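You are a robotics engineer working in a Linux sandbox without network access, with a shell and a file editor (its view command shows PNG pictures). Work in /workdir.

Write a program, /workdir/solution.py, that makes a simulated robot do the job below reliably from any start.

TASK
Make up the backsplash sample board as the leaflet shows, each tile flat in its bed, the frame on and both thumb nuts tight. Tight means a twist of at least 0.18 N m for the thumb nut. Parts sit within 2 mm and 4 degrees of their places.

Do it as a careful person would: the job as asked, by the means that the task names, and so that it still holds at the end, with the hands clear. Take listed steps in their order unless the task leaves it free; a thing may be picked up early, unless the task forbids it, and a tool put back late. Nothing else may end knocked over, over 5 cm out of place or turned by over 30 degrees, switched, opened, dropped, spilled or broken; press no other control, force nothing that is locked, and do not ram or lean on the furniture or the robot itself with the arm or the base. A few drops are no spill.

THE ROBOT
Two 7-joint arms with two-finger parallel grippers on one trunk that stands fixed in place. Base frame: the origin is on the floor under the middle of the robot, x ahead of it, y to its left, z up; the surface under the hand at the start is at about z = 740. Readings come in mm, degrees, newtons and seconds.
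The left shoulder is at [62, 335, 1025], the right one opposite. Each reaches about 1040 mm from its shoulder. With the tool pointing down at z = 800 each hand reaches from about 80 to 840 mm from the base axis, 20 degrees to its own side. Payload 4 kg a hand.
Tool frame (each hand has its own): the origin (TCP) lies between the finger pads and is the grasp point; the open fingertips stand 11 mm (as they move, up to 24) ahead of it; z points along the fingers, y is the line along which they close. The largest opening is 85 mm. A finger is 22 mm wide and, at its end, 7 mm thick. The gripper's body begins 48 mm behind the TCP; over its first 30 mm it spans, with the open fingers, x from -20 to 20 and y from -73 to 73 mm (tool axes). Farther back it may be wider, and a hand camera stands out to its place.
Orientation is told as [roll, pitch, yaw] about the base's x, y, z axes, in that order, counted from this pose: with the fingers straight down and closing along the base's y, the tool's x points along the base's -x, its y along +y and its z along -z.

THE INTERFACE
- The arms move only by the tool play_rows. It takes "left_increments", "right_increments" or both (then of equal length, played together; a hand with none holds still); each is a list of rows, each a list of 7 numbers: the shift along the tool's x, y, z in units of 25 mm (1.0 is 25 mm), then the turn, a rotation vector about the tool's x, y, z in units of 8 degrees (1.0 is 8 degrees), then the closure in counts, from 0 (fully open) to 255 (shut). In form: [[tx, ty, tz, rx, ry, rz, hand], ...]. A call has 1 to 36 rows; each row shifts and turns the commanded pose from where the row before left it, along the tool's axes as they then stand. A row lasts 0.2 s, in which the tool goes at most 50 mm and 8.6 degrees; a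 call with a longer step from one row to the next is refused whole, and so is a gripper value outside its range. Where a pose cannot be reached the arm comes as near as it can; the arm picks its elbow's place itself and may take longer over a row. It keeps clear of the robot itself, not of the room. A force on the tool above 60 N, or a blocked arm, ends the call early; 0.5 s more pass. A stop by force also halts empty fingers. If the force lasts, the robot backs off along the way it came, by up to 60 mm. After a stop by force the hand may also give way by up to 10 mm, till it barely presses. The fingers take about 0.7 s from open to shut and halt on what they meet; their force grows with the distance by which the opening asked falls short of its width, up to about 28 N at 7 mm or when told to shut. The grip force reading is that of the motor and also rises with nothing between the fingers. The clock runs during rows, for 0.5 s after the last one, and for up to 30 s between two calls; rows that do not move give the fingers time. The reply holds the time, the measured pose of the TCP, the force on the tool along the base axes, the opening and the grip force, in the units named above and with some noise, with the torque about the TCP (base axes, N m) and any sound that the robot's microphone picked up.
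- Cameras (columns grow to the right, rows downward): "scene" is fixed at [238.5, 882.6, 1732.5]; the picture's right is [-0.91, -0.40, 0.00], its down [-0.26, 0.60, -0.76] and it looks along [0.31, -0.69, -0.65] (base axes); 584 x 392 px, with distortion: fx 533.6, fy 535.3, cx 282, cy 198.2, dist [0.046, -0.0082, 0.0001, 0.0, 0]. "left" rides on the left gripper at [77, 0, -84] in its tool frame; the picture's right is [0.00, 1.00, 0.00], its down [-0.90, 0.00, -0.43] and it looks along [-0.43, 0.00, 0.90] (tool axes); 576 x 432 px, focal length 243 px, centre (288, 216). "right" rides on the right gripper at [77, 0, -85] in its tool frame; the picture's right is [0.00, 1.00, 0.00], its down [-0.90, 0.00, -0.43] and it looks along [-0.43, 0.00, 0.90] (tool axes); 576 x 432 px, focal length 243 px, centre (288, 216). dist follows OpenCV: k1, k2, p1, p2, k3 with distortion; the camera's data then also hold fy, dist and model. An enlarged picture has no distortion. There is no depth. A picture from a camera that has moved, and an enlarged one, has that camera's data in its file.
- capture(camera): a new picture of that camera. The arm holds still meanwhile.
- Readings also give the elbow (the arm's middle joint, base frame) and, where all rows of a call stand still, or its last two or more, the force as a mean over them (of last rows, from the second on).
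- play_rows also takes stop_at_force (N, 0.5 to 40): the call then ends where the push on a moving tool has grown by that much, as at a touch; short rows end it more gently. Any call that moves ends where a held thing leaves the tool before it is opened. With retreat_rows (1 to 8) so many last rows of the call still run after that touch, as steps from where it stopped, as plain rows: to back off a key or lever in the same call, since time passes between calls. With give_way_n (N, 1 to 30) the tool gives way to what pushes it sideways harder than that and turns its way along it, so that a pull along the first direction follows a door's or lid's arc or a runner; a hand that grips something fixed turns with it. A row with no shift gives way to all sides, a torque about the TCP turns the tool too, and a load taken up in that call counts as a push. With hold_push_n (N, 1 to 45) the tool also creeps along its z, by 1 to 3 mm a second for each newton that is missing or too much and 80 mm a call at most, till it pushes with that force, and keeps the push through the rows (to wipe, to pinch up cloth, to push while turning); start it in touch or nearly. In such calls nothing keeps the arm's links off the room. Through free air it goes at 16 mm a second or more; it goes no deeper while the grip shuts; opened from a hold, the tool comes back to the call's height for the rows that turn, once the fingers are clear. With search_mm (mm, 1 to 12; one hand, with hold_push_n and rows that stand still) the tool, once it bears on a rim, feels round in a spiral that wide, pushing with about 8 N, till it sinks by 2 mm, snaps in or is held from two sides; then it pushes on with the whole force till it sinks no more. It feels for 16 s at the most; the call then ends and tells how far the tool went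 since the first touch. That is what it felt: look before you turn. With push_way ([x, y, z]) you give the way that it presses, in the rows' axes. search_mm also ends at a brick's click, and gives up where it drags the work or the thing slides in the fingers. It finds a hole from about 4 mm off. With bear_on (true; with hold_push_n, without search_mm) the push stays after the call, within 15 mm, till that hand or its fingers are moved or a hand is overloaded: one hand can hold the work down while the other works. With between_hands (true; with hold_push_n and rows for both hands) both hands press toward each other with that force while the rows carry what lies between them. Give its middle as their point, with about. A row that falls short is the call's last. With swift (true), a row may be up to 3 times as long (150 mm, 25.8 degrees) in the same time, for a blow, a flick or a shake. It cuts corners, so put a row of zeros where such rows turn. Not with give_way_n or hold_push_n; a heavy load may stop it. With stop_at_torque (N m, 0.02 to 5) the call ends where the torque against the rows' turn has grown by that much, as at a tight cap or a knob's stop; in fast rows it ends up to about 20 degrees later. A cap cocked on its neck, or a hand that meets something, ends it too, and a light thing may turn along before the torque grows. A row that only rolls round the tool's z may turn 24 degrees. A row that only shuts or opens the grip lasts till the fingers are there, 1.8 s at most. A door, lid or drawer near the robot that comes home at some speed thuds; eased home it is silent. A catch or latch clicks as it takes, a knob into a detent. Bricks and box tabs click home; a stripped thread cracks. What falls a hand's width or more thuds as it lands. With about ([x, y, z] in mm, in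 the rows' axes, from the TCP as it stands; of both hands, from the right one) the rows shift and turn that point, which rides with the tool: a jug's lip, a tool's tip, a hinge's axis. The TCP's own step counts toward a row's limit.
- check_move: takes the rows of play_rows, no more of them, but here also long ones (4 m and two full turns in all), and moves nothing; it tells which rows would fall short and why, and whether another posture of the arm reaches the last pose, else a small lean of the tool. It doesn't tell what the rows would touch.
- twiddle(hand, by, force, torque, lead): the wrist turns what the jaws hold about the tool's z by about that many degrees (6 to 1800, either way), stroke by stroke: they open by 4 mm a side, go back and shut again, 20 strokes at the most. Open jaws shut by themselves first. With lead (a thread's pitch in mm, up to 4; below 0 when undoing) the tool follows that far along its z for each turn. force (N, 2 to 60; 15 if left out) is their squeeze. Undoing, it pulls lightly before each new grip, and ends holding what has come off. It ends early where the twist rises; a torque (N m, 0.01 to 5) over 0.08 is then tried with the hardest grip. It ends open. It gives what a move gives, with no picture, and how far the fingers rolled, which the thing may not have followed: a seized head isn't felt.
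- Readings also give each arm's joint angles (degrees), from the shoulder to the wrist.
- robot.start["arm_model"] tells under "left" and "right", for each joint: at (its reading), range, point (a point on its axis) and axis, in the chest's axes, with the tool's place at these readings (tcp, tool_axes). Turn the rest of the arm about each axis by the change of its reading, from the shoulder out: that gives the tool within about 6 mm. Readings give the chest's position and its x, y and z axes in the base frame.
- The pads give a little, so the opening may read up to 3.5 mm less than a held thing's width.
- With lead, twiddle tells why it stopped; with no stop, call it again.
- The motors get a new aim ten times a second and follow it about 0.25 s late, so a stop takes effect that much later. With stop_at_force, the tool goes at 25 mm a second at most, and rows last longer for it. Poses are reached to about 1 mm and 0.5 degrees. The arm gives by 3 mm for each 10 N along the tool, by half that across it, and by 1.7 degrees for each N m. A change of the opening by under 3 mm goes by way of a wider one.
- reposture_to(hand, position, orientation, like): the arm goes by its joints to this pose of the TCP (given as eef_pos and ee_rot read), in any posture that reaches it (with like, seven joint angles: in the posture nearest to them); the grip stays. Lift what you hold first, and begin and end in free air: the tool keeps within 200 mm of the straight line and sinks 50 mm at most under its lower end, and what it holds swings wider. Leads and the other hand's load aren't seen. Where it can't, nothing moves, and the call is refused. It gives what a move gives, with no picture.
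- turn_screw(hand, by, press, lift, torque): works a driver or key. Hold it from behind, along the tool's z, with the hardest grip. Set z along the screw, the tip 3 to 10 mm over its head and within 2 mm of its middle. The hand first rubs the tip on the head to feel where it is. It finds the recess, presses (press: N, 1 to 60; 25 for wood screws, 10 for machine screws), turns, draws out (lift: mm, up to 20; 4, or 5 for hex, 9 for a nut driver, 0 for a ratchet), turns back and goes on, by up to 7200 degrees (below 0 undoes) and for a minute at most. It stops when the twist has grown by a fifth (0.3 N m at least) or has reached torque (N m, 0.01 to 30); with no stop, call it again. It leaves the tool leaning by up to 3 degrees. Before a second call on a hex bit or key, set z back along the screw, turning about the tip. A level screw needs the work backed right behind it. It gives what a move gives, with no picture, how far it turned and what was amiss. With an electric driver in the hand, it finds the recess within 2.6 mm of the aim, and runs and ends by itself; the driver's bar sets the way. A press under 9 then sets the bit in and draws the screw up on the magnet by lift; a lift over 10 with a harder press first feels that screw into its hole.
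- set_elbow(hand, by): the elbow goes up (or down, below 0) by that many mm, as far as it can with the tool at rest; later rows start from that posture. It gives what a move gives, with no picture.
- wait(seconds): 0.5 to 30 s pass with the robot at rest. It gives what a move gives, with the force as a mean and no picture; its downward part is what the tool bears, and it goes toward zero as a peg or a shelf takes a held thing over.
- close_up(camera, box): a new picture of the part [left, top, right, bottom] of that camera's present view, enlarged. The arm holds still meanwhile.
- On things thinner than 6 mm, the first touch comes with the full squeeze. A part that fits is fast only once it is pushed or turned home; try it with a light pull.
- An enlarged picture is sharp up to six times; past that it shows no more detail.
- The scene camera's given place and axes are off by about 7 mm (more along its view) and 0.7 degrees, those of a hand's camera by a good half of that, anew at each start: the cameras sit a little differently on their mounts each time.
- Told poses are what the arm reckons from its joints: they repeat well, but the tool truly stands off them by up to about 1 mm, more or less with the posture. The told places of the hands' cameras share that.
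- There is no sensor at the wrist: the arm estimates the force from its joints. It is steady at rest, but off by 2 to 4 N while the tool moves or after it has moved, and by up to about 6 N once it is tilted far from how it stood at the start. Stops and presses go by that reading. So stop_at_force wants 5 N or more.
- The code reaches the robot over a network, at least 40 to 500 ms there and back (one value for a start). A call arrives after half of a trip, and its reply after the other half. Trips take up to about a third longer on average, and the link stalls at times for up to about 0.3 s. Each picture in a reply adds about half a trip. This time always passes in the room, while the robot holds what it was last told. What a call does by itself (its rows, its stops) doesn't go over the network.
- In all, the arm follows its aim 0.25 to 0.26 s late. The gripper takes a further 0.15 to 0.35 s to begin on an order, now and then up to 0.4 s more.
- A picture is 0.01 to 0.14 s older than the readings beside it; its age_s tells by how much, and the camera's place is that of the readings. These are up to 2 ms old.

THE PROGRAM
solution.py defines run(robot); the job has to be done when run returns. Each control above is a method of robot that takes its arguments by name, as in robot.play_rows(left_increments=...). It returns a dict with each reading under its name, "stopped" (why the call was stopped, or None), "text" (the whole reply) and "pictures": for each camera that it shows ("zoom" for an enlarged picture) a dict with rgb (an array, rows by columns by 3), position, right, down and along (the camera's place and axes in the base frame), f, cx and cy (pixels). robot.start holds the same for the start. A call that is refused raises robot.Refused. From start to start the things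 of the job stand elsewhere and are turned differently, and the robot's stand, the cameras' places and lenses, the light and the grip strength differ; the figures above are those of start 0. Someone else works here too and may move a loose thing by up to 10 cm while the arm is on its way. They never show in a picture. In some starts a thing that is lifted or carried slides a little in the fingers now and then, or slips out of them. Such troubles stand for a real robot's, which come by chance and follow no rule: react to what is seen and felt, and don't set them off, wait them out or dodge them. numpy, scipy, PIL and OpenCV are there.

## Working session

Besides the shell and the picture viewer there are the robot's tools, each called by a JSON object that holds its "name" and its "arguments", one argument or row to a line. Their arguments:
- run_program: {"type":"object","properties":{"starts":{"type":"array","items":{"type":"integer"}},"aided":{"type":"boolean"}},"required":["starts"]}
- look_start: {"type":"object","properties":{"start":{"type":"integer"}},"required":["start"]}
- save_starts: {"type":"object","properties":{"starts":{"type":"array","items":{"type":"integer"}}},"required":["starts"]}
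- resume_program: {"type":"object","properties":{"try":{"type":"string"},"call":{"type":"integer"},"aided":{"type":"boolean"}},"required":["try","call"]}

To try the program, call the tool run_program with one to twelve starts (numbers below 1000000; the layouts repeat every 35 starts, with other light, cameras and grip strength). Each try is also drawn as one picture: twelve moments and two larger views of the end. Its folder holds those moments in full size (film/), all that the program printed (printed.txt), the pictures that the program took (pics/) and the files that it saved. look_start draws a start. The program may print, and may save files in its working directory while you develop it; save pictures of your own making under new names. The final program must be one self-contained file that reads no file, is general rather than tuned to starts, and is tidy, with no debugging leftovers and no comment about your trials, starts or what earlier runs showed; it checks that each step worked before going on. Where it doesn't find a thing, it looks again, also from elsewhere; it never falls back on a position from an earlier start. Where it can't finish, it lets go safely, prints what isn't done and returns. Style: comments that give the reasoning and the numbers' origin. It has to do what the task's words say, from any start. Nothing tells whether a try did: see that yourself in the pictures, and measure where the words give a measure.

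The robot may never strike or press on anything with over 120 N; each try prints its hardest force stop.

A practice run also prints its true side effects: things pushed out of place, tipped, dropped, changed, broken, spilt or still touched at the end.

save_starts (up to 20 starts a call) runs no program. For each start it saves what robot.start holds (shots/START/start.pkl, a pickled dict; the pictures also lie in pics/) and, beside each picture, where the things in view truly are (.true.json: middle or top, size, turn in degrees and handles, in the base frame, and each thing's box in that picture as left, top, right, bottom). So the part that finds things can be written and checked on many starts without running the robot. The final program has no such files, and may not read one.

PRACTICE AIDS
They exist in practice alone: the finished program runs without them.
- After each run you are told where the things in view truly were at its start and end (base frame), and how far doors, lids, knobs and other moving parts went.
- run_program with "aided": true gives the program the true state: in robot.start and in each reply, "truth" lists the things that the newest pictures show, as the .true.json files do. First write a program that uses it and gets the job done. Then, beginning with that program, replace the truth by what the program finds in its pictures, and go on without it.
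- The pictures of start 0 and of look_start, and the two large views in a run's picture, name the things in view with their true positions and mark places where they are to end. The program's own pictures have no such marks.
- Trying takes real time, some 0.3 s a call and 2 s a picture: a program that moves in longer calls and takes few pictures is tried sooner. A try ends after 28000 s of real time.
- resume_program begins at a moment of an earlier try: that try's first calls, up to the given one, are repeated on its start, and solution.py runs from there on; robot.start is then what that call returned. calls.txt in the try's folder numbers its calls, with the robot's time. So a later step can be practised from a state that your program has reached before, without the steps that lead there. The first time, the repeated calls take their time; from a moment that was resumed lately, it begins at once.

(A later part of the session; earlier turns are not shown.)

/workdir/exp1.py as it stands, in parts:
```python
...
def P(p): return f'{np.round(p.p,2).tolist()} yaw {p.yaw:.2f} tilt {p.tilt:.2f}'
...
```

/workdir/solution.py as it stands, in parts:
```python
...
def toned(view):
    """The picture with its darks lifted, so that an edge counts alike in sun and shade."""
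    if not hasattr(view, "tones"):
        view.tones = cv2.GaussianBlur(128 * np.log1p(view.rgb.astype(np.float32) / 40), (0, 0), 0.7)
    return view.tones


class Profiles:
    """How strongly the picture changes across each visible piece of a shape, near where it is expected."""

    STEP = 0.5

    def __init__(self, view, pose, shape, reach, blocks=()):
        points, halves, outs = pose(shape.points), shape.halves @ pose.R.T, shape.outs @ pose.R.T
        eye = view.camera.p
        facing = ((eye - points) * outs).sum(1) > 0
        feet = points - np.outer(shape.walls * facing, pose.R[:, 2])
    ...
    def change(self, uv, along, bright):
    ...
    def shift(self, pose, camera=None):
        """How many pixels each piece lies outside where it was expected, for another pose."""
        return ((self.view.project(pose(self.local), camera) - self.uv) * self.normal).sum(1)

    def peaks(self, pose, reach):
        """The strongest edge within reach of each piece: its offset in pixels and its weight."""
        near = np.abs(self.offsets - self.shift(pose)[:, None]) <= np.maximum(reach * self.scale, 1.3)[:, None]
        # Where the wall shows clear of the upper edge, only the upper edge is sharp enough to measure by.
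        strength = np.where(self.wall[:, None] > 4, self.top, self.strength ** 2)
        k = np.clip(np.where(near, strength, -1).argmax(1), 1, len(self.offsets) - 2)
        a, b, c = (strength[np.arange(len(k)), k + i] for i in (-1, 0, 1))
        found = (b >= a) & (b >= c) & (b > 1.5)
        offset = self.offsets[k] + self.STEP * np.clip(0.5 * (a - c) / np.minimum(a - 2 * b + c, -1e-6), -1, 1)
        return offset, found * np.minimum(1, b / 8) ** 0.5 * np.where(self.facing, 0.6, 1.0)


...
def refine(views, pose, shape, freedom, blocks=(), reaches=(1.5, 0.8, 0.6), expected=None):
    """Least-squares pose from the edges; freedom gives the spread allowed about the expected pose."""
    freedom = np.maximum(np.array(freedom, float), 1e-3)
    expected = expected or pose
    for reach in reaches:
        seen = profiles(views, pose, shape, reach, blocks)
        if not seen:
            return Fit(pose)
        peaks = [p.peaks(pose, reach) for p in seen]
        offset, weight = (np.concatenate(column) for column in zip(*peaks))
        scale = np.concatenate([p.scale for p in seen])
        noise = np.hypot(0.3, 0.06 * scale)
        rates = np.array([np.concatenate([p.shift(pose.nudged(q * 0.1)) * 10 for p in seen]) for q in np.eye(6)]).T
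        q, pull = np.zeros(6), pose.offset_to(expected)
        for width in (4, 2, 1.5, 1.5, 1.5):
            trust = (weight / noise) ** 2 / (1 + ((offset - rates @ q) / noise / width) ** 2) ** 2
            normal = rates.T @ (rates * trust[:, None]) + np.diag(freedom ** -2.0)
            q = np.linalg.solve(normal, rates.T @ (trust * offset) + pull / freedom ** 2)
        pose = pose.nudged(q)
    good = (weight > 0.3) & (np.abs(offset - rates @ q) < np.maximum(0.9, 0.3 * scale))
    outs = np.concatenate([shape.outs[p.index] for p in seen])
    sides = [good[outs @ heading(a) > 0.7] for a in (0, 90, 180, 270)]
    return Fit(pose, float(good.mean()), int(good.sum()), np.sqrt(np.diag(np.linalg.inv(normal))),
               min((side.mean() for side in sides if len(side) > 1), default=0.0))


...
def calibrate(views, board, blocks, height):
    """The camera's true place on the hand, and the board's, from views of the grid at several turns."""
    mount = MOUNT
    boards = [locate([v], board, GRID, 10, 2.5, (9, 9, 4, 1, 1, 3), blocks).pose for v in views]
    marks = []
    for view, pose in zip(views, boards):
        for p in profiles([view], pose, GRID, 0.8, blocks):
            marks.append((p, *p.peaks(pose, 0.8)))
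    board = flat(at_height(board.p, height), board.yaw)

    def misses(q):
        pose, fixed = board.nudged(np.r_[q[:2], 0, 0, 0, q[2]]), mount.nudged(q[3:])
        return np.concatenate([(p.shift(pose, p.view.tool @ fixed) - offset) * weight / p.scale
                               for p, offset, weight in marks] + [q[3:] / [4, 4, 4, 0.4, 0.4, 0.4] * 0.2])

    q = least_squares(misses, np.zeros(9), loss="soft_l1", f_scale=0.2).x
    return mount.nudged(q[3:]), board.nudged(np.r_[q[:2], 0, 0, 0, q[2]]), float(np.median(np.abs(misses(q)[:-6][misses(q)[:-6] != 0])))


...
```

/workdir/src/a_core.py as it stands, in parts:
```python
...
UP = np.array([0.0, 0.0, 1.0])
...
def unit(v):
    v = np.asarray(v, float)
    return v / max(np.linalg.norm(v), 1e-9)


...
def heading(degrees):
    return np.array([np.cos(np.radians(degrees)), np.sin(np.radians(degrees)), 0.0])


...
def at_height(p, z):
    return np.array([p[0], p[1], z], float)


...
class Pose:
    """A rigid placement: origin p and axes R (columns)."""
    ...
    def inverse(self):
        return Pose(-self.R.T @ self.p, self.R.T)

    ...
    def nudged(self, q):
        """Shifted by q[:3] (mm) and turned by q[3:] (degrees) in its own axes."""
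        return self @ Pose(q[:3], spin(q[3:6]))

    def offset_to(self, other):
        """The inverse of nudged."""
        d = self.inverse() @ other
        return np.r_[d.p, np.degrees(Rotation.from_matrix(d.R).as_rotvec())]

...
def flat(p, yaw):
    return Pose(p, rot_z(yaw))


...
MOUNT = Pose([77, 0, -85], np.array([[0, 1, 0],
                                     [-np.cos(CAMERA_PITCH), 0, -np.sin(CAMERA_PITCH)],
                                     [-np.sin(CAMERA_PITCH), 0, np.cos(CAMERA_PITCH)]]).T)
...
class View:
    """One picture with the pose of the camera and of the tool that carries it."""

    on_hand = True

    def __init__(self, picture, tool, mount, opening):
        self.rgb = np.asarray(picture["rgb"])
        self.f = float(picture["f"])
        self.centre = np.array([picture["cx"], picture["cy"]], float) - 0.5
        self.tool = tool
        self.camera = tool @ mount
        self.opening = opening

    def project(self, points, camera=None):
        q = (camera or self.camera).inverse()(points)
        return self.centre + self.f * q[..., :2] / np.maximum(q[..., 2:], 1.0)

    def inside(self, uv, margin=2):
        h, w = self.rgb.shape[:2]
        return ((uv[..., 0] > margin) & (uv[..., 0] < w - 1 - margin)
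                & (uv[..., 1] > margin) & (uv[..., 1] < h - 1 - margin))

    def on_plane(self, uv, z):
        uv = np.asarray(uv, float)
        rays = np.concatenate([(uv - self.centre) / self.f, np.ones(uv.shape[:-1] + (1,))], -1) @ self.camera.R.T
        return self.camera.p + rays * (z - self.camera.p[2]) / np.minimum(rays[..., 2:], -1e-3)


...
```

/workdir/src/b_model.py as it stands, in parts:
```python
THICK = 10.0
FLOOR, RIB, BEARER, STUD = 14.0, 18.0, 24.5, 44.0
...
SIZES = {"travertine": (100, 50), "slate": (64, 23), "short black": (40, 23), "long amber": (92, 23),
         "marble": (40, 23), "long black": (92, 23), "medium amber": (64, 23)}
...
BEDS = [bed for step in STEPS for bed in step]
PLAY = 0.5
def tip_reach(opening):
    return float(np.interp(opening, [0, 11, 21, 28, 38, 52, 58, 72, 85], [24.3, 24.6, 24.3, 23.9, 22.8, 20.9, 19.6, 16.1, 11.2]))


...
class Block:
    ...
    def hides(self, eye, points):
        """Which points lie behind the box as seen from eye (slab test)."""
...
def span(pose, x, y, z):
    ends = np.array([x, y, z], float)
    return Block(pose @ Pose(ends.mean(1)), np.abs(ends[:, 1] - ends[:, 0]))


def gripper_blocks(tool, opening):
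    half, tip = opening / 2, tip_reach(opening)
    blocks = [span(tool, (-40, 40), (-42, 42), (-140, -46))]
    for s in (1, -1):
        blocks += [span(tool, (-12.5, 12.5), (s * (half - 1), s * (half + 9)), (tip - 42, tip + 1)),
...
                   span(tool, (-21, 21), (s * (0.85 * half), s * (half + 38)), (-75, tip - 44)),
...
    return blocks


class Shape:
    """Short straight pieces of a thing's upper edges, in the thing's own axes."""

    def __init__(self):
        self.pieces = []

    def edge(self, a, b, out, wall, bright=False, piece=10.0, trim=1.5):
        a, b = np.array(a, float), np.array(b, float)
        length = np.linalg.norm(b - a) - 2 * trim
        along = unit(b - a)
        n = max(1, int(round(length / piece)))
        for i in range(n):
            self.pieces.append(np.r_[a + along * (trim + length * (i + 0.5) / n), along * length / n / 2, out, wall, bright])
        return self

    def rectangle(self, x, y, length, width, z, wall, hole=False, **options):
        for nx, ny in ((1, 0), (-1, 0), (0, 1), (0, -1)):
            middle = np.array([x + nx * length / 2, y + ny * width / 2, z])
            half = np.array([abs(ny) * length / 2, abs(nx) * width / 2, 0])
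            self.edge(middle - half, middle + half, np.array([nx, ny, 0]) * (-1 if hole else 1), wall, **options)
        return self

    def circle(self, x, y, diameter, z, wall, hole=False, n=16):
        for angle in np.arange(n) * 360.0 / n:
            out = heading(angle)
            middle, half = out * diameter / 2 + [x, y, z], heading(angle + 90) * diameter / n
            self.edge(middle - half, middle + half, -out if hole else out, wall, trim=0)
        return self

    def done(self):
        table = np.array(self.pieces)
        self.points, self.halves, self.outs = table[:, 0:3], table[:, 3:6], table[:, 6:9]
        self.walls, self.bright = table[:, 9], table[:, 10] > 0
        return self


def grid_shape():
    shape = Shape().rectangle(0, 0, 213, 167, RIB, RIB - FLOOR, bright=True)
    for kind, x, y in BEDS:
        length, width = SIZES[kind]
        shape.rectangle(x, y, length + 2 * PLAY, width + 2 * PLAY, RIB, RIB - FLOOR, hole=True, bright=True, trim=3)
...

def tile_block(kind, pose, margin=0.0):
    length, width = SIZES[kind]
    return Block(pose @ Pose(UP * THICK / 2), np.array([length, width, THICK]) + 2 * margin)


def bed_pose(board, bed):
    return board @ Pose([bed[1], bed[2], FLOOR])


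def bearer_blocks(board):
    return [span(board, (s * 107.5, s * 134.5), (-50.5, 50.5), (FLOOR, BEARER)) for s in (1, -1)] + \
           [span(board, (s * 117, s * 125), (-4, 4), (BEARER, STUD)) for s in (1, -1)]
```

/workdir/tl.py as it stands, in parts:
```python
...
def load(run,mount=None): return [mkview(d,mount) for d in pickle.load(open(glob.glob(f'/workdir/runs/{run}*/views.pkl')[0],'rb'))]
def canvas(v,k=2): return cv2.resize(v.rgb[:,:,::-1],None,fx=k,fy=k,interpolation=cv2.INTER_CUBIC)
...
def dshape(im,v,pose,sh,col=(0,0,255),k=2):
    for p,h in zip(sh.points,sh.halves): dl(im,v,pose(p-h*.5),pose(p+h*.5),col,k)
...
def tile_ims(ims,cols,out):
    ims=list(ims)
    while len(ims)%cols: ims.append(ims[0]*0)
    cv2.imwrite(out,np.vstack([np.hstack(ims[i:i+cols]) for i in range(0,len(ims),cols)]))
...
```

```bash
cd /workdir; ls -l --time-style=full-iso runs/009_start0 | awk '{print $7,$9}'; cat > t2.py <<'E'
from tl import *
V=load('009')
print([(i,v.tag,v.d.get('kind','')[:6]) for i,v in enumerate(V) if v.tag=='tile'])
tile_ims([canvas(V[i],1) for i in (3,4,5,6,11,16,17,21,22)],3,'pics/s.png')
E
python3 t2.py; sed -n 43,66p runs/009_start0/printed.txt | cut -c1-150
```

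```text
 
00:00:00.000000000 calls.txt
10:41:36.165870521 film
00:00:00.000000000 film.png
10:41:16.778987232 pics
10:41:16.789869704 printed.txt
10:32:33.513428793 solution.py
10:41:14.273869598 views.pkl
[(3, 'tile', 'traver'), (7, 'tile', 'traver'), (11, 'tile', 'slate'), (15, 'tile', 'short '), (19, 'tile', 'long a'), (23, 'tile', 'marble'), (27, 'tile', 'long b'), (31, 'tile', 'medium'), (35, 'tile', 'traver')]
 board [-0.05 -0.02  0.13  0.1   0.05  0.06] 0.91 32 [0.1  0.03 0.14 0.09 0.13 0.05]
  e [-0.13 -3.63 -0.21  0.15  0.18  0.12]
  e [ 0.37  0.4  -0.11  0.05  0.08 -0.17]
  e [-0.27 -0.26  0.09  0.05  0.08  0.13]
  e [-0.54  0.26  0.09  0.05  0.08  0.33]
 down [ 0.85  0.13  3.69  0.15  0.08 -0.28] [ 2.5 -0.6  2.2]
 after [ 1.33 -0.57  0.46 -0.77 -1.32 -0.05] 1.0 16 [0.24 0.14 0.34 0.83 0.35 0.15]
## long amber [ 0.44 -0.02 -1.71  0.05  0.12  0.47] 1.0 32
 pre 740.45 [546.9, -382.4, 770.9] [0.0, 0.2, 95.6] F [1.8, 0.0, 0.0] o 35.1 0.0 err [-0.1, 0.1, 0.2, 0.0, 0.2, -0.1]  t 191.5
 grip [547.0, -382.5, 771.0] [0.0, 0.2, 95.6] F [3.0, 0.6, 0.5] o 22.8 27.3 err [0.1, 0.0, 0.1, 0.0, 0.2, -0.1]  t 192.9
 held [-1.03 -0.45 -2.47 -0.31  0.17  0.44] 1.0 13 [0.38 0.33 0.77 1.98 1.36 0.18] 22.8
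 hover [-0.47 -0.3  -2.9  -0.06  0.5  -0.18] 0.85 11 [0.57 0.47 0.87 2.99 1.69 0.2 ]
 board [ 0.19 -0.23 -0.24  0.14  0.07 -0.03] 1.0 74 [0.04 0.04 0.07 0.06 0.06 0.03]
  e [-1.35  0.8   1.35 -0.27 -0.03  0.08]
  e [ 0.5  -0.22  1.65 -0.27 -0.03  0.18]
  e [ 0.27 -0.6   1.25 -0.27 -0.03 -0.22]
  e [-0.43  0.44  0.85 -0.27  0.07 -0.02]
 down [ 1.11 -0.49  3.05 -0.17  0.07 -0.02] [ 1.7 -0.8  2.4]
 after [ 1.49 -0.32  0.14  0.24  0.56  0.03] 0.56 18 [1.21 0.34 2.64 1.91 1.97 0.15]
## marble [ 0.23 -1.41 -1.5  -0.01 -0.14  0.32] 1.0 16
 pre 740.57 [582.4, -487.4, 771.7] [0.1, -0.2, -171.4] F [1.1, -0.1, -1.1] o 35.9 0.0 err [1.0, 0.2, -0.4, -0.1, -0.2, -0.3]  t 231.7
 grip [583.2, -487.4, 774.6] [0.2, -0.1, -171.4] F [1.4, 0.2, 6.0] o 0.0 18.0 err [1.8, 0.3, -3.3, -0.2, -0.1, -0.3]  t 233.3
 held [ 2.81  0.69 -0.75  0.61  0.48 -0.21] 1.0 5 [1.09 0.83 1.28 2.76 4.51 1.73] 0.0
 hover [-0.01  1.26  0.73 -0.05 -0.53  0.21] 0.4 2 [5.   1.1  1.27 2.99 4.6  3.92]
```

View /workdir/pics/s.png

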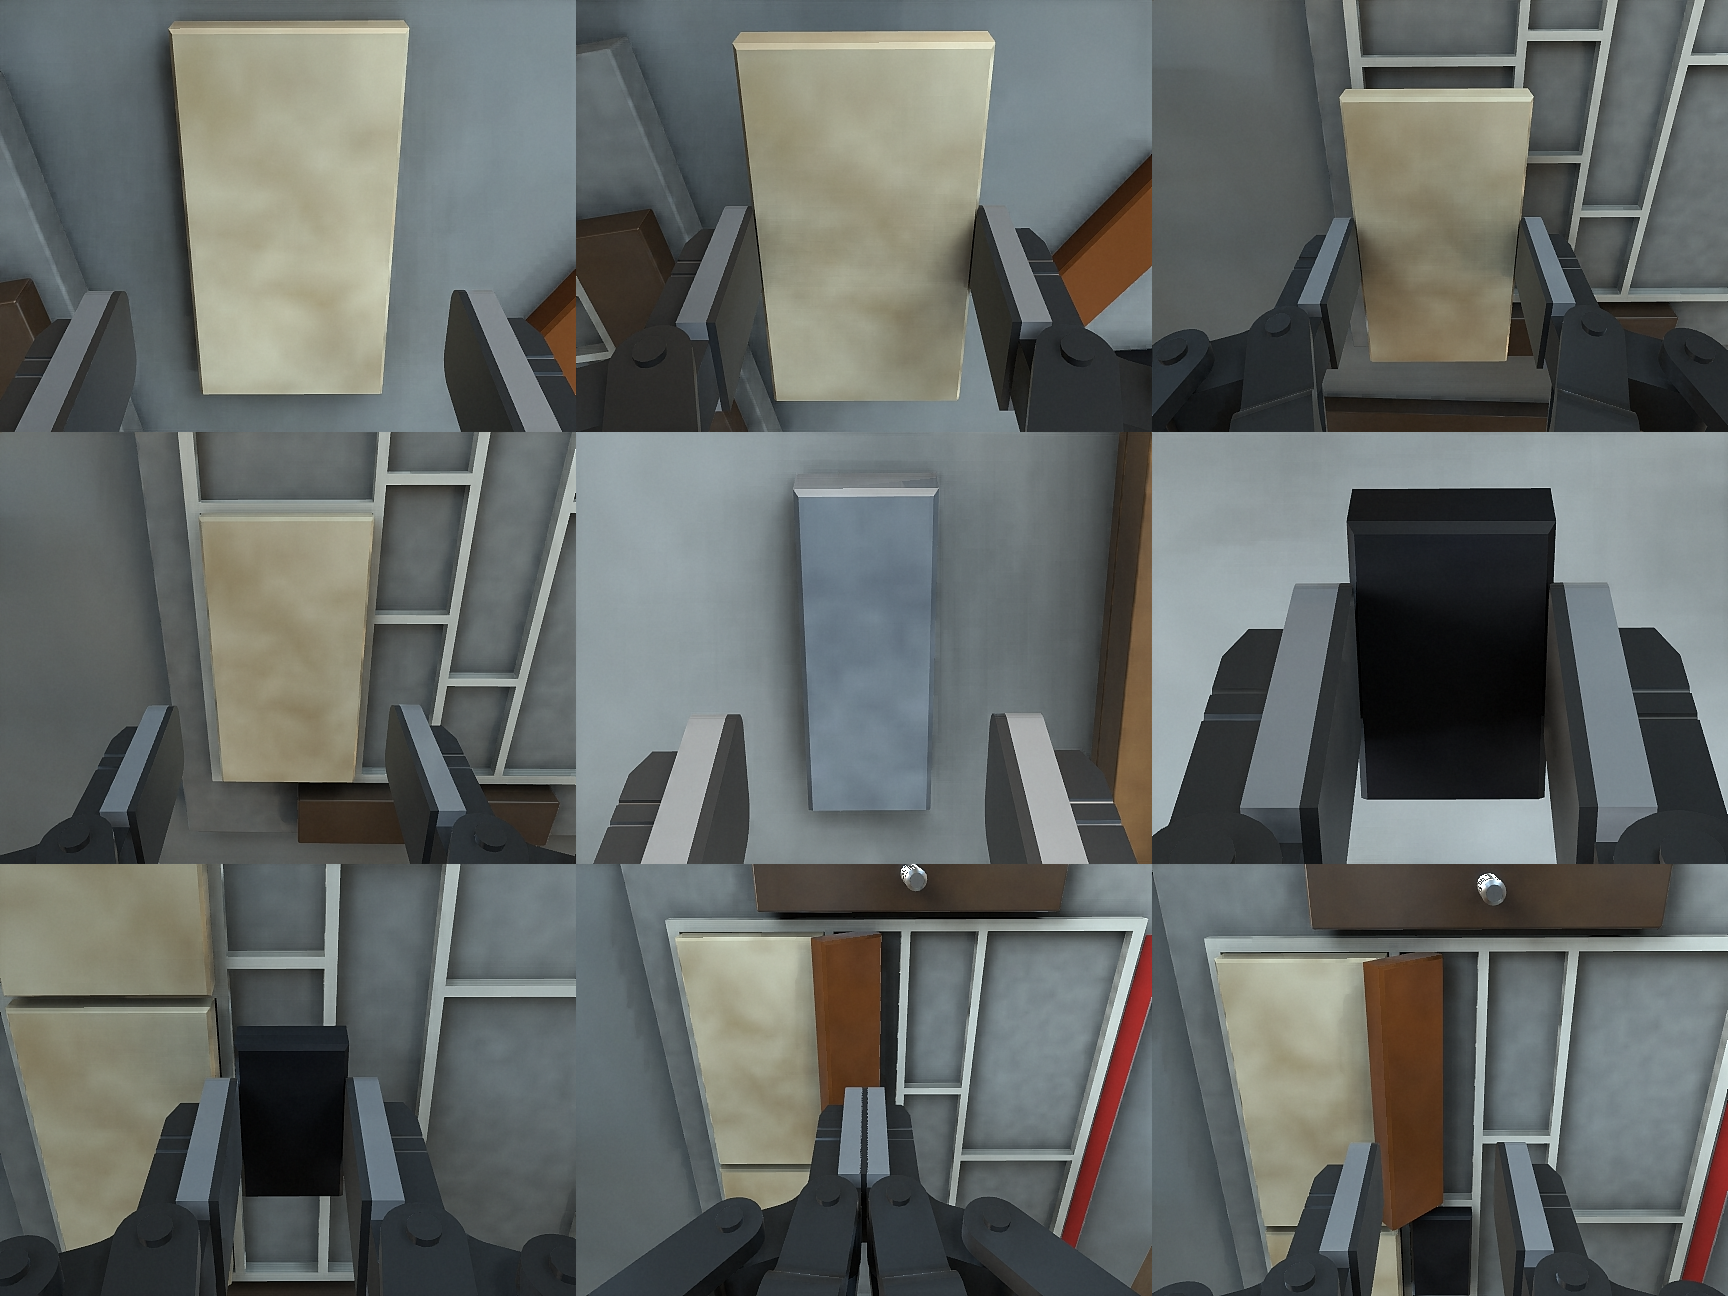

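```bash
cd /workdir
python3 - <<'E'
s=open('src/b_model.py').read()
a=s.index('class Shape:'); b=s.index('def tile_block')
s=s[:a]+'''class Shape:
    """Short straight pieces of a thing's edges, in the thing's own axes.

    A rim is given by its section: the corners (outward, height) of the wall from the top face down.
    """

    def __init__(self, bright=False):
        self.bright = bright
        self.pieces = []

    def piece(self, middle, half, out, section):
        corners = [middle + out * r + UP * z for r, z in section]
        faces = [UP] + [unit(out * (a[1] - b[1]) + UP * (b[0] - a[0])) for a, b in zip(section, section[1:])] + [-UP]
        for i, corner in enumerate(corners):
            self.pieces.append([corner, half, out, faces[i], faces[i + 1], corners[min(i + 1, len(corners) - 1)]])

    def rectangle(self, x, y, length, width, section, hole=False, piece=10.0, trim=2.0):
        for nx, ny in ((1, 0), (-1, 0), (0, 1), (0, -1)):
            middle, along = np.array([x + nx * length / 2, y + ny * width / 2, 0]), np.array([abs(ny), abs(nx), 0])
            run = (width if nx else length) - 2 * trim
            n = max(2, int(round(run / piece)))
            for i in range(n):
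                self.piece(middle + along * run * ((i + 0.5) / n - 0.5), along * run / n / 2,
                           np.array([nx, ny, 0]) * (-1 if hole else 1), section)
        return self

    def circle(self, x, y, diameter, section, hole=False, n=16):
        for angle in np.arange(n) * 360.0 / n:
            out = heading(angle)
            self.piece(out * diameter / 2 + [x, y, 0], heading(angle + 90) * diameter / n, -out if hole else out, section)
        return self

    def done(self):
        self.points, self.halves, self.outs, self.upper, self.lower, self.nexts = np.array(self.pieces, float).transpose(1, 0, 2)
        return self


def grid_shape():
    section = [(0, RIB), (0, FLOOR)]
    shape = Shape(bright=True).rectangle(0, 0, 213, 167, section)
    for kind, x, y in BEDS:
        length, width = SIZES[kind]
        shape.rectangle(x, y, length + 2 * PLAY, width + 2 * PLAY, section, hole=True, trim=3)
    return shape.done()


BEVEL = 1.2
GRID = grid_shape()
TILE_SHAPES = {kind: Shape().rectangle(0, 0, *size, [(-BEVEL, THICK), (0, THICK - BEVEL), (0, 0)], piece=6).done()
               for kind, size in SIZES.items()}


'''+s[b:]
open('src/b_model.py','w').write(s)
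E
cat > src/c_edges.py <<'E'


def toned(view):
    """The picture with its darks lifted, so that an edge counts alike in sun and shade."""
    if not hasattr(view, "tones"):
        view.tones = cv2.GaussianBlur(128 * np.log1p(view.rgb.astype(np.float32) / 40), (0, 0), 0.7)
    return view.tones


class Profiles:
    """How strongly the picture changes across each visible piece of a shape, near where it is expected."""

    def __init__(self, view, pose, shape, reach, blocks=(), held=False):
        points, halves, outs = pose(shape.points), shape.halves @ pose.R.T, shape.outs @ pose.R.T
        eye = view.camera.p
        upper, lower = (((eye - points) * (face @ pose.R.T)).sum(1) > 0 for face in (shape.upper, shape.lower))
        uv = view.project(points)
        along = (view.project(points + halves) - view.project(points - halves)) / 2
        normal = along[:, ::-1] * [1, -1] / np.maximum(np.linalg.norm(along, axis=1, keepdims=True), 1e-6)
        normal *= np.sign(((view.project(points + outs) - uv) * normal).sum(1))[:, None]
        # A crease that lies within 2.5 pixels of the next edge cannot be told from it.
        crease = upper & lower
        seen = upper & ~(crease & (((view.project(pose(shape.nexts)) - uv) * normal).sum(1) < 2.5))
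        seen &= view.inside(uv - along, 4) & view.inside(uv + along, 4)
        for block in list(blocks) + gripper_blocks(view.tool, view.opening, held):
            seen &= ~(block.hides(eye, points - halves) | block.hides(eye, points + halves))
        self.view, self.index = view, np.flatnonzero(seen)
        if not seen.any():
            return
        self.local, self.uv, self.normal, self.crease = shape.points[seen], uv[seen], normal[seen], crease[seen]
        self.scale = view.f / view.camera.inverse()(points[seen])[:, 2]
        self.step = 0.5 if reach * self.scale.max() < 30 else 1.0
        half = int(np.ceil((reach * self.scale.max() + 3) / self.step))
        self.offsets = np.arange(-half, half + 1) * self.step
        lines = self.uv[:, None] + along[seen][:, None] * np.linspace(-1, 1, 9)[None, :, None]
        grid = (lines[:, :, None] + self.normal[:, None, None] * self.offsets[None, None, :, None]).astype(np.float32)
        colours = cv2.remap(toned(view), grid.reshape(-1, len(self.offsets), 2), None, cv2.INTER_LINEAR,
                            borderMode=cv2.BORDER_REPLICATE).reshape(len(self.uv), 9, -1, 3).mean(1)
        slope = np.gradient(colours, self.step, axis=1)
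        grey = slope.mean(2)
        self.change = np.maximum(-grey, 0) if shape.bright else np.sqrt(grey ** 2 + 2 * ((slope - grey[..., None]) ** 2).sum(2))

    def shift(self, pose, camera=None):
        """How many pixels each piece lies outside where it was expected, for another pose."""
        return ((self.view.project(pose(self.local), camera) - self.uv) * self.normal).sum(1)

    def rates(self, pose):
        return np.array([self.shift(pose.nudged(q * 0.1)) - self.shift(pose) for q in np.eye(6)]).T * 10

    def peaks(self, reach):
        """The strongest edge within reach of each piece: its offset in pixels and its weight."""
        near = np.abs(self.offsets) <= np.maximum(reach * self.scale, 1.3)[:, None]
        k = np.clip(np.where(near, self.change, -1).argmax(1), 1, len(self.offsets) - 2)
        a, b, c = (self.change[np.arange(len(k)), k + i] for i in (-1, 0, 1))
        found = (b >= a) & (b >= c) & (b > 1.5)
        offset = self.offsets[k] + self.step * np.clip(0.5 * (a - c) / np.minimum(a - 2 * b + c, -1e-6), -1, 1)
        return offset, found * np.minimum(1, b / 8) ** 0.5 * np.where(self.crease, 0.7, 1.0)


def profiles(views, pose, shape, reach, blocks=(), held=False):
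    return [p for p in (Profiles(view, pose, shape, reach, blocks, held) for view in views) if len(p.index)]


def search(views, pose, shape, spread, blocks=(), held=False):
    """The pose within +-spread (mm, degrees) at which the edges fit best: a swarm of trials, coarse to fine."""
    spread = np.maximum(np.array(spread, float), 1e-3)
    radius = np.linalg.norm(shape.points[:, :2], axis=1).max()
    reach = np.linalg.norm(spread[:3]) + np.radians(np.linalg.norm(spread[3:] * [0.4, 0.6, 1])) * radius
    seen = profiles(views, pose, shape, reach, blocks, held)
    if not seen:
        return pose
    rates = [p.rates(pose) for p in seen]
    moves = np.concatenate([r / p.scale[:, None] for r, p in zip(rates, seen)])
    random = np.random.default_rng(0)
    trials = random.uniform(-spread, spread, (8000, 6))
    blur = max(reach / 12, 0.3)
    while True:
        score = np.zeros(len(trials), np.float32)
        for p, rate in zip(seen, rates):
            width = blur * np.median(p.scale) / p.step
            strength = np.sqrt(p.change).astype(np.float32) * np.where(p.crease, 0.55, 1.0).astype(np.float32)[:, None]
            strength = cv2.GaussianBlur(cv2.dilate(strength, np.ones((1, 2 * int(width / 2) + 1))), (0, 1), max(0.5, 0.7 * width))
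            columns = np.clip(np.rint(trials @ rate.T / p.step).astype(int) + len(p.offsets) // 2, 0, len(p.offsets) - 1)
            score += strength[np.arange(len(strength)), columns].sum(1)
        score *= 1 - 0.01 * ((trials / spread) ** 2).sum(1)
        best = trials[np.argsort(-score)[:60]]
        if blur < 0.16:
            return pose.nudged(best[0])
        cloud = np.linalg.cholesky(np.linalg.inv(moves.T @ moves / len(moves) / (0.6 * blur) ** 2 + np.diag((spread / 3) ** -2.0)))
        trials = np.clip(np.r_[best, np.repeat(best, 40, 0) + random.normal(size=(2400, 6)) @ cloud.T], -spread, spread)
        blur *= 0.6


class Fit:
    """A measured pose; support is the share of the visible outline that agrees with it, sides that of its worst side."""

    def __init__(self, pose, support=0.0, count=0, sigma=None, sides=0.0):
        self.pose, self.support, self.count, self.sides = pose, support, count, sides
        self.sigma = np.full(6, np.inf) if sigma is None else sigma


def refine(views, pose, shape, freedom, blocks=(), held=False, expected=None):
    """Least-squares pose from the edges; freedom gives the spread allowed about the expected pose."""
    freedom = np.maximum(np.array(freedom, float), 1e-3)
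    expected = expected or pose
    for reach in (0.6, 0.45, 0.4):
        seen = profiles(views, pose, shape, reach, blocks, held)
        if not seen:
            return Fit(pose)
        offset, weight = (np.concatenate(column) for column in zip(*[p.peaks(reach) for p in seen]))
        scale = np.concatenate([p.scale for p in seen])
        noise = np.hypot(0.3, 0.05 * scale)
        rates = np.concatenate([p.rates(pose) for p in seen])
        q, pull = np.zeros(6), pose.offset_to(expected)
        for width in (4, 3, 2, 2):
            trust = (weight / noise) ** 2 / (1 + ((offset - rates @ q) / noise / width) ** 2) ** 2
            normal = rates.T @ (rates * trust[:, None]) + np.diag(freedom ** -2.0)
            q = np.linalg.solve(normal, rates.T @ (trust * offset) + pull / freedom ** 2)
        pose = pose.nudged(q)
    good = (weight > 0.3) & (np.abs(offset - rates @ q) < np.maximum(0.9, 0.25 * scale))
    outline = ~np.concatenate([p.crease for p in seen])
    outs = np.concatenate([shape.outs[p.index] for p in seen])
    sides = [(outs @ heading(a) > 0.7) for a in (0, 90, 180, 270)]
    shares = [min(1.0, good[side].sum() / (side & outline).sum()) for side in sides if (side & outline).sum() > 1]
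    return Fit(pose, float(good[outline].mean()) if outline.any() else 0.0, int(good.sum()),
               np.sqrt(np.diag(np.linalg.inv(normal))), min(shares, default=0.0))


def locate(views, pose, shape, spread, blocks=(), held=False):
    spread = np.array(spread, float)
    found = search(views, pose, shape, spread, blocks, held)
    if np.abs(pose.offset_to(found)).max() > 2.5:
        found = search(views, found, shape, np.minimum(spread, 2.0), blocks, held)
    return refine(views, found, shape, spread * 0.7, blocks, held, expected=pose)


def calibrate(views, board, blocks, height):
    """The camera's true place on the hand, and the board's, from views of the grid at several turns."""
    marks = []
    for view in views:
        pose = locate([view], board, GRID, (12, 12, 7, 0.8, 0.8, 2.5), blocks).pose
        marks += [(p, *p.peaks(0.5)) for p in profiles([view], pose, GRID, 0.5, blocks)]
    board = flat(at_height(board.p, height), board.yaw)

    def misses(q):
        pose, fixed = board.nudged(np.r_[q[:2], 0, 0, 0, q[2]]), MOUNT.nudged(q[3:])
        return np.concatenate([((p.shift(pose, p.view.tool @ fixed) - offset) * weight / p.scale)[weight > 0]
                               for p, offset, weight in marks] + [q[3:] / [4, 4, 4, 0.4, 0.4, 0.4] * 0.7])

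    q = least_squares(misses, np.zeros(9), loss="soft_l1", f_scale=0.3).x
    return MOUNT.nudged(q[3:]), board.nudged(np.r_[q[:2], 0, 0, 0, q[2]]), float(np.median(np.abs(misses(q))))
E
python3 - <<'E'
s=open('/workdir/src/b_model.py').read()
a=s.index('def gripper_blocks'); b=s.index('class Shape:')
s=s[:a]+'''def gripper_blocks(tool, opening, held=False):
    """Boxes round the palm and the finger links; a held thing shows right up to the pads."""
    half, tip = opening / 2, tip_reach(opening)
    inner = half - (0.3 if held else 1.0)
    blocks = [span(tool, (-40, 40), (-42, 42), (-140, -46))]
    for s in (1, -1):
        blocks += [span(tool, (-12.5, 12.5), (s * inner, s * (half + 9)), (tip - 42, tip + 1)),
                   span(tool, (-16, 16), (s * (half + 4), s * (half + 22)), (tip - 60, tip - 12)),
                   span(tool, (-21, 21), (s * 0.85 * half, s * (half + 38)), (-75, tip - 44)),
                   span(tool, (-21, 21), (s * 0.5 * half, s * 76), (-75, -42))]
    return blocks


'''+s[b:]
open('/workdir/src/b_model.py','w').write(s)
s=open('/workdir/src/a_core.py').read().replace("\n    on_hand = True\n","")
open('/workdir/src/a_core.py','w').write(s)
E
cat > t2.py <<'E'
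from tl import *
import tl
V=load('009');B=flat([641,-102,740],-87)
m,B,e=calibrate(V[:3],B,bearer_blocks(B),740);print(np.round(MOUNT.offset_to(m),2),P(B),e)
V=load('009',m)
def S(f,ref): return f'{np.round(ref.offset_to(f.pose),2)} s{f.support:.2f} w{f.sides:.2f} n{f.count} {np.round(f.sigma[[0,1,2,5]],2)}'
ims=[];placed=[];t0=time.time()
for i in range(9):
    bed=BEDS[i];kind=bed[0];sh=TILE_SHAPES[kind];l,w=SIZES[kind]
    v=V[3+4*i];t=flat(at_height(v.tool.p,740),v.tool.yaw)
    f=locate([v],t,sh,(6,6,2,.3,.3,4));print(kind,'\n tile ',S(f,t))
    if i in(2,5,):
        im=canvas(v,1);dshape(im,v,f.pose,sh,k=1);ims.append(im)
    if i in (2,5): continue
    g=Pose([0,0,tip_reach(w)+10-(5.5 if i<2 else 3.5)],np.diag([1,-1,-1.]))
    for j in(1,2):
        v=V[3+4*i+j];f=locate([v],v.tool@g,sh,(4,1.5,2.5,.7,4,1.5),held=True);print(' held ',S(f,v.tool@g))
    bl=bearer_blocks(B)+[tile_block(k,p,.5) for k,p in placed]
    fb=locate([v],B,GRID,(2,2,1.5,.2,.2,.7),bl+[tile_block(kind,f.pose,1)]);print(' board',S(fb,B))
    v=V[6+4*i];tb=bed_pose(B,bed);placed.append((kind,tb))
    fb=locate([v],B,GRID,(2,2,1.5,.2,.2,.7),bl+[tile_block(kind,tb,1)]);tb=bed_pose(fb.pose,bed)
    f=locate([v],tb,sh,(2,2,3,8,4,2),bl+[span(B,(-107,107),(-84,84),(0,RIB))]);print(' after',S(f,tb))
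    if i in(0,3,6,8):
        im=canvas(v,1);dshape(im,v,f.pose,sh,k=1);ims.append(im)
print(time.time()-t0)
tile_ims(ims,3,'pics/s.png')
E
python3 t2.py
```

```text
[ 1.55 -4.23  2.92 -0.13 -0.16 -0.09] [641.3, -101.75, 740.0] yaw -86.52 tilt 0.00 0.19458863593534964
travertine 
 tile  [ 1.89 -0.44 -0.93  0.04 -0.11  0.24] s1.00 w1.00 n54 [0.04 0.02 0.07 0.03]
 held  [-1.43 -0.87 -1.4   0.34  1.99  0.25] s0.75 w0.62 n45 [0.05 0.05 0.14 0.07]
 held  [-1.08 -0.71 -0.7  -0.24  1.32  0.51] s0.89 w1.00 n50 [0.06 0.05 0.15 0.08]
 board [ 0.2  -0.24 -1.08  0.13 -0.05  0.05] s0.98 w1.00 n75 [0.05 0.04 0.09 0.04]
 after [ 0.49 -0.1   0.19 -0.06  0.36  0.01] s0.88 w1.00 n63 [0.07 0.03 0.11 0.04]
travertine 
 tile  [ 1.43  1.41 -0.96  0.1  -0.03  0.24] s1.00 w1.00 n56 [0.04 0.02 0.07 0.03]
 held  [ 0.56 -0.71 -0.71 -0.52  1.44  0.65] s0.89 w1.00 n47 [0.05 0.04 0.12 0.07]
 held  [ 0.59 -0.56 -0.65 -0.2   1.5   0.32] s0.76 w1.00 n46 [0.06 0.05 0.14 0.08]
 board [ 0.17 -0.69 -1.47  0.1  -0.11  0.09] s1.00 w1.00 n62 [0.06 0.08 0.12 0.04]
 after [ 0.78  0.05  0.62  0.21  1.33 -0.02] s0.95 w1.00 n58 [0.06 0.04 0.11 0.05]
slate 
 tile  [ 2.3  -1.48  0.09  0.05 -0.15  0.46] s0.77 w1.00 n34 [0.15 0.04 0.24 0.07]
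short black 
 tile  [ 0.33  1.76 -0.65  0.05  0.08 -0.31] s1.00 w1.00 n23 [0.1  0.03 0.16 0.1 ]
 held  [ 0.58 -1.37  1.49 -0.2  -4.27  0.75] s1.00 w1.00 n15 [0.31 0.07 0.33 0.19]
 held  [ 0.44 -1.26  1.3   0.25 -4.23 -0.2 ] s0.83 w0.67 n13 [0.39 0.08 0.42 0.28]
 board [-0.18 -0.36 -1.06  0.14  0.01  0.01] s0.94 w1.00 n39 [0.08 0.04 0.14 0.04]
 after [ 1.34 -0.24  2.09 -0.62 -1.13 -0.04] s0.93 w1.00 n26 [0.19 0.12 0.27 0.12]
long amber 
 tile  [ 0.81  0.58 -1.08  0.04 -0.08  0.5 ] s1.00 w1.00 n36 [0.07 0.03 0.14 0.04]
 held  [-0.39 -0.78  0.11  0.05  3.12  0.68] s0.86 w0.77 n28 [0.09 0.08 0.32 0.07]
 held  [-2.7   1.52 -3.01 -0.08  1.68  0.21] s0.77 w0.33 n12 [0.51 0.13 0.8  0.22]
 board [ 0.05 -0.67 -1.42  0.12  0.03  0.  ] s0.99 w0.96 n95 [0.06 0.06 0.14 0.02]
 after [ 0.62  0.25 -0.5   1.99  2.33 -0.17] s0.52 w0.00 n32 [0.63 0.3  1.55 0.14]
marble 
 tile  [-0.67 -1.56 -0.78 -0.01 -0.09  0.28] s0.83 w1.00 n22 [0.13 0.03 0.18 0.1 ]
long black 
 tile  [ 0.38 -0.02 -1.1   0.02 -0.02 -0.16] s1.00 w1.00 n40 [0.09 0.03 0.14 0.03]
 held  [-0.73 -0.67 -0.58 -0.13  2.04  0.61] s0.82 w1.00 n33 [0.09 0.07 0.23 0.05]
 held  [-0.52 -0.32  1.04 -0.03  3.3   0.08] s0.78 w1.00 n34 [0.11 0.07 0.28 0.06]
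 board [ 0.04 -0.49 -1.24  0.09  0.03 -0.  ] s1.00 w1.00 n54 [0.07 0.06 0.2  0.05]
 after [ 2.   -0.05  2.51  0.38  0.11 -0.06] s0.94 w1.00 n57 [0.12 0.15 0.23 0.04]
medium amber 
 tile  [ 0.83  0.16 -0.95  0.04 -0.04 -0.46] s0.88 w1.00 n26 [0.1  0.03 0.16 0.05]
 held  [ 0.53 -0.56 -1.23  0.17 -0.78  0.3 ] s0.79 w0.60 n17 [0.16 0.06 0.22 0.07]
 held  [ 2.68 -0.35  2.1   0.03 -3.96  1.09] s0.65 w1.00 n27 [0.2  0.07 0.24 0.1 ]
 board [ 0.41 -0.09  0.59  0.   -0.05  0.06] s0.84 w1.00 n36 [0.23 0.37 0.74 0.05]
 after [ 2.54  0.18  3.51 -0.07  1.25 -0.03] s1.00 w1.00 n26 [0.14 0.14 0.25 0.07]
travertine 
 tile  [ 2.09 -0.82 -0.11 -0.08 -0.09 -0.23] s1.00 w1.00 n56 [0.04 0.02 0.07 0.03]
 held  [ 2.26 -0.94 -2.03 -0.09  0.54  0.46] s0.93 w1.00 n44 [0.05 0.04 0.11 0.05]
 held  [ 2.56 -0.64 -0.47 -0.35  1.    0.57] s0.93 w1.00 n51 [0.06 0.05 0.14 0.07]
 board [-0.2  -0.48 -0.82  0.05  0.01 -0.03] s0.95 w0.83 n24 [0.12 0.06 0.2  0.12]
 after [1.05 0.06 0.22 0.6  0.95 0.08] s0.88 w1.00 n50 [0.07 0.04 0.13 0.06]
1.057464361190796
```

```bash
cd /workdir; cat >> t2.py <<'E'
def resid(v,pose,sh,bl=(),held=False):
    p=Profiles(v,pose,sh,.6,bl,held);o,w=p.peaks(.6);o=o/p.scale;out={}
    for k in np.flatnonzero(w>.3):
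        i=p.index[k];key=(round(sh.points[i,2],1),'c' if p.crease[k] else 's')+(() if sh is GRID else (tuple(int(a) for a in sh.outs[i,:2]),))
        out.setdefault(key,[]).append(o[k])
    print('   ',{str(k).replace('np.float64','').replace(' ',''):(len(x),round(float(np.median(x)),2)) for k,x in sorted(out.items())})
for v in V[:3]:
    f=locate([v],B,GRID,(3,3,3,.8,.8,1),bearer_blocks(B));print(S(f,B));resid(v,f.pose,GRID,bearer_blocks(B))
for i in (0,2,4,6,7):
    v=V[3+4*i];kind=BEDS[i][0];t=flat(at_height(v.tool.p,740),v.tool.yaw)
    f=locate([v],t,TILE_SHAPES[kind],(6,6,2,.3,.3,4));print(kind,S(f,t));resid(v,f.pose,TILE_SHAPES[kind])
E
python3 t2.py | tail -16
```

```text
[-0.08  0.03 -0.35 -0.01 -0.21 -0.02] s0.87 w0.72 n239 [0.04 0.03 0.09 0.02]
    {"((14.0),'s')": (117, -0.36), "((18.0),'s')": (141, -0.07)}
[ 0.    0.06 -0.06  0.17 -0.17  0.01] s0.90 w0.80 n249 [0.04 0.03 0.09 0.02]
    {"((14.0),'s')": (129, -0.41), "((18.0),'s')": (143, -0.08)}
[-0.07 -0.01 -0.37 -0.22 -0.19  0.  ] s0.88 w0.71 n212 [0.04 0.03 0.09 0.02]
    {"((14.0),'s')": (105, -0.21), "((18.0),'c')": (5, 0.21), "((18.0),'s')": (120, 0.0)}
travertine [ 1.89 -0.44 -0.93  0.04 -0.11  0.24] s1.00 w1.00 n54 [0.04 0.02 0.07 0.03]
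    {"((0.0),'s',(1,0))": (8, -0.08), "((8.8),'c',(1,0))": (8, 0.2), "((8.8),'s',(-1,0))": (8, -0.02), "((8.8),'s',(0,-1))": (16, 0.01), "((8.8),'s',(0,1))": (2, 0.0), "((10.0),'c',(0,-1))": (10, 0.33), "((10.0),'c',(0,1))": (16, 0.28), "((10.0),'c',(1,0))": (8, 0.45)}
slate [ 2.3  -1.48  0.09  0.05 -0.15  0.46] s0.77 w1.00 n34 [0.15 0.04 0.24 0.07]
    {"((0.0),'s',(1,0))": (1, 0.08), "((8.8),'c',(1,0))": (3, -0.23), "((8.8),'s',(-1,0))": (3, -0.04), "((8.8),'s',(0,-1))": (8, 0.02), "((8.8),'s',(0,1))": (10, 0.01), "((10.0),'c',(0,-1))": (2, -0.21), "((10.0),'c',(1,0))": (3, 0.01)}
long amber [ 0.81  0.58 -1.08  0.04 -0.08  0.5 ] s1.00 w1.00 n36 [0.07 0.03 0.14 0.04]
    {"((0.0),'s',(1,0))": (3, 0.0), "((8.8),'c',(1,0))": (3, 0.32), "((8.8),'s',(-1,0))": (3, -0.0), "((8.8),'s',(0,-1))": (15, 0.0), "((8.8),'s',(0,1))": (15, 0.0), "((10.0),'c',(0,-1))": (11, 0.31), "((10.0),'c',(0,1))": (5, 0.3), "((10.0),'c',(1,0))": (3, 0.53)}
long black [ 0.38 -0.02 -1.1   0.02 -0.02 -0.16] s1.00 w1.00 n40 [0.09 0.03 0.14 0.03]
    {"((0.0),'s',(1,0))": (3, -0.17), "((8.8),'c',(1,0))": (3, 0.11), "((8.8),'s',(-1,0))": (3, -0.03), "((8.8),'s',(0,-1))": (15, -0.0), "((8.8),'s',(0,1))": (15, -0.0), "((10.0),'c',(0,-1))": (15, 0.28), "((10.0),'c',(0,1))": (15, 0.29), "((10.0),'c',(1,0))": (3, 0.42)}
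medium amber [ 0.83  0.16 -0.95  0.04 -0.04 -0.46] s0.88 w1.00 n26 [0.1  0.03 0.16 0.05]
    {"((0.0),'s',(1,0))": (3, -0.35), "((8.8),'c',(1,0))": (3, 0.01), "((8.8),'s',(-1,0))": (3, 0.0), "((8.8),'s',(0,-1))": (10, -0.0), "((8.8),'s',(0,1))": (10, -0.0), "((10.0),'c',(0,-1))": (9, 0.31), "((10.0),'c',(0,1))": (9, 0.32), "((10.0),'c',(1,0))": (3, 0.28)}
```

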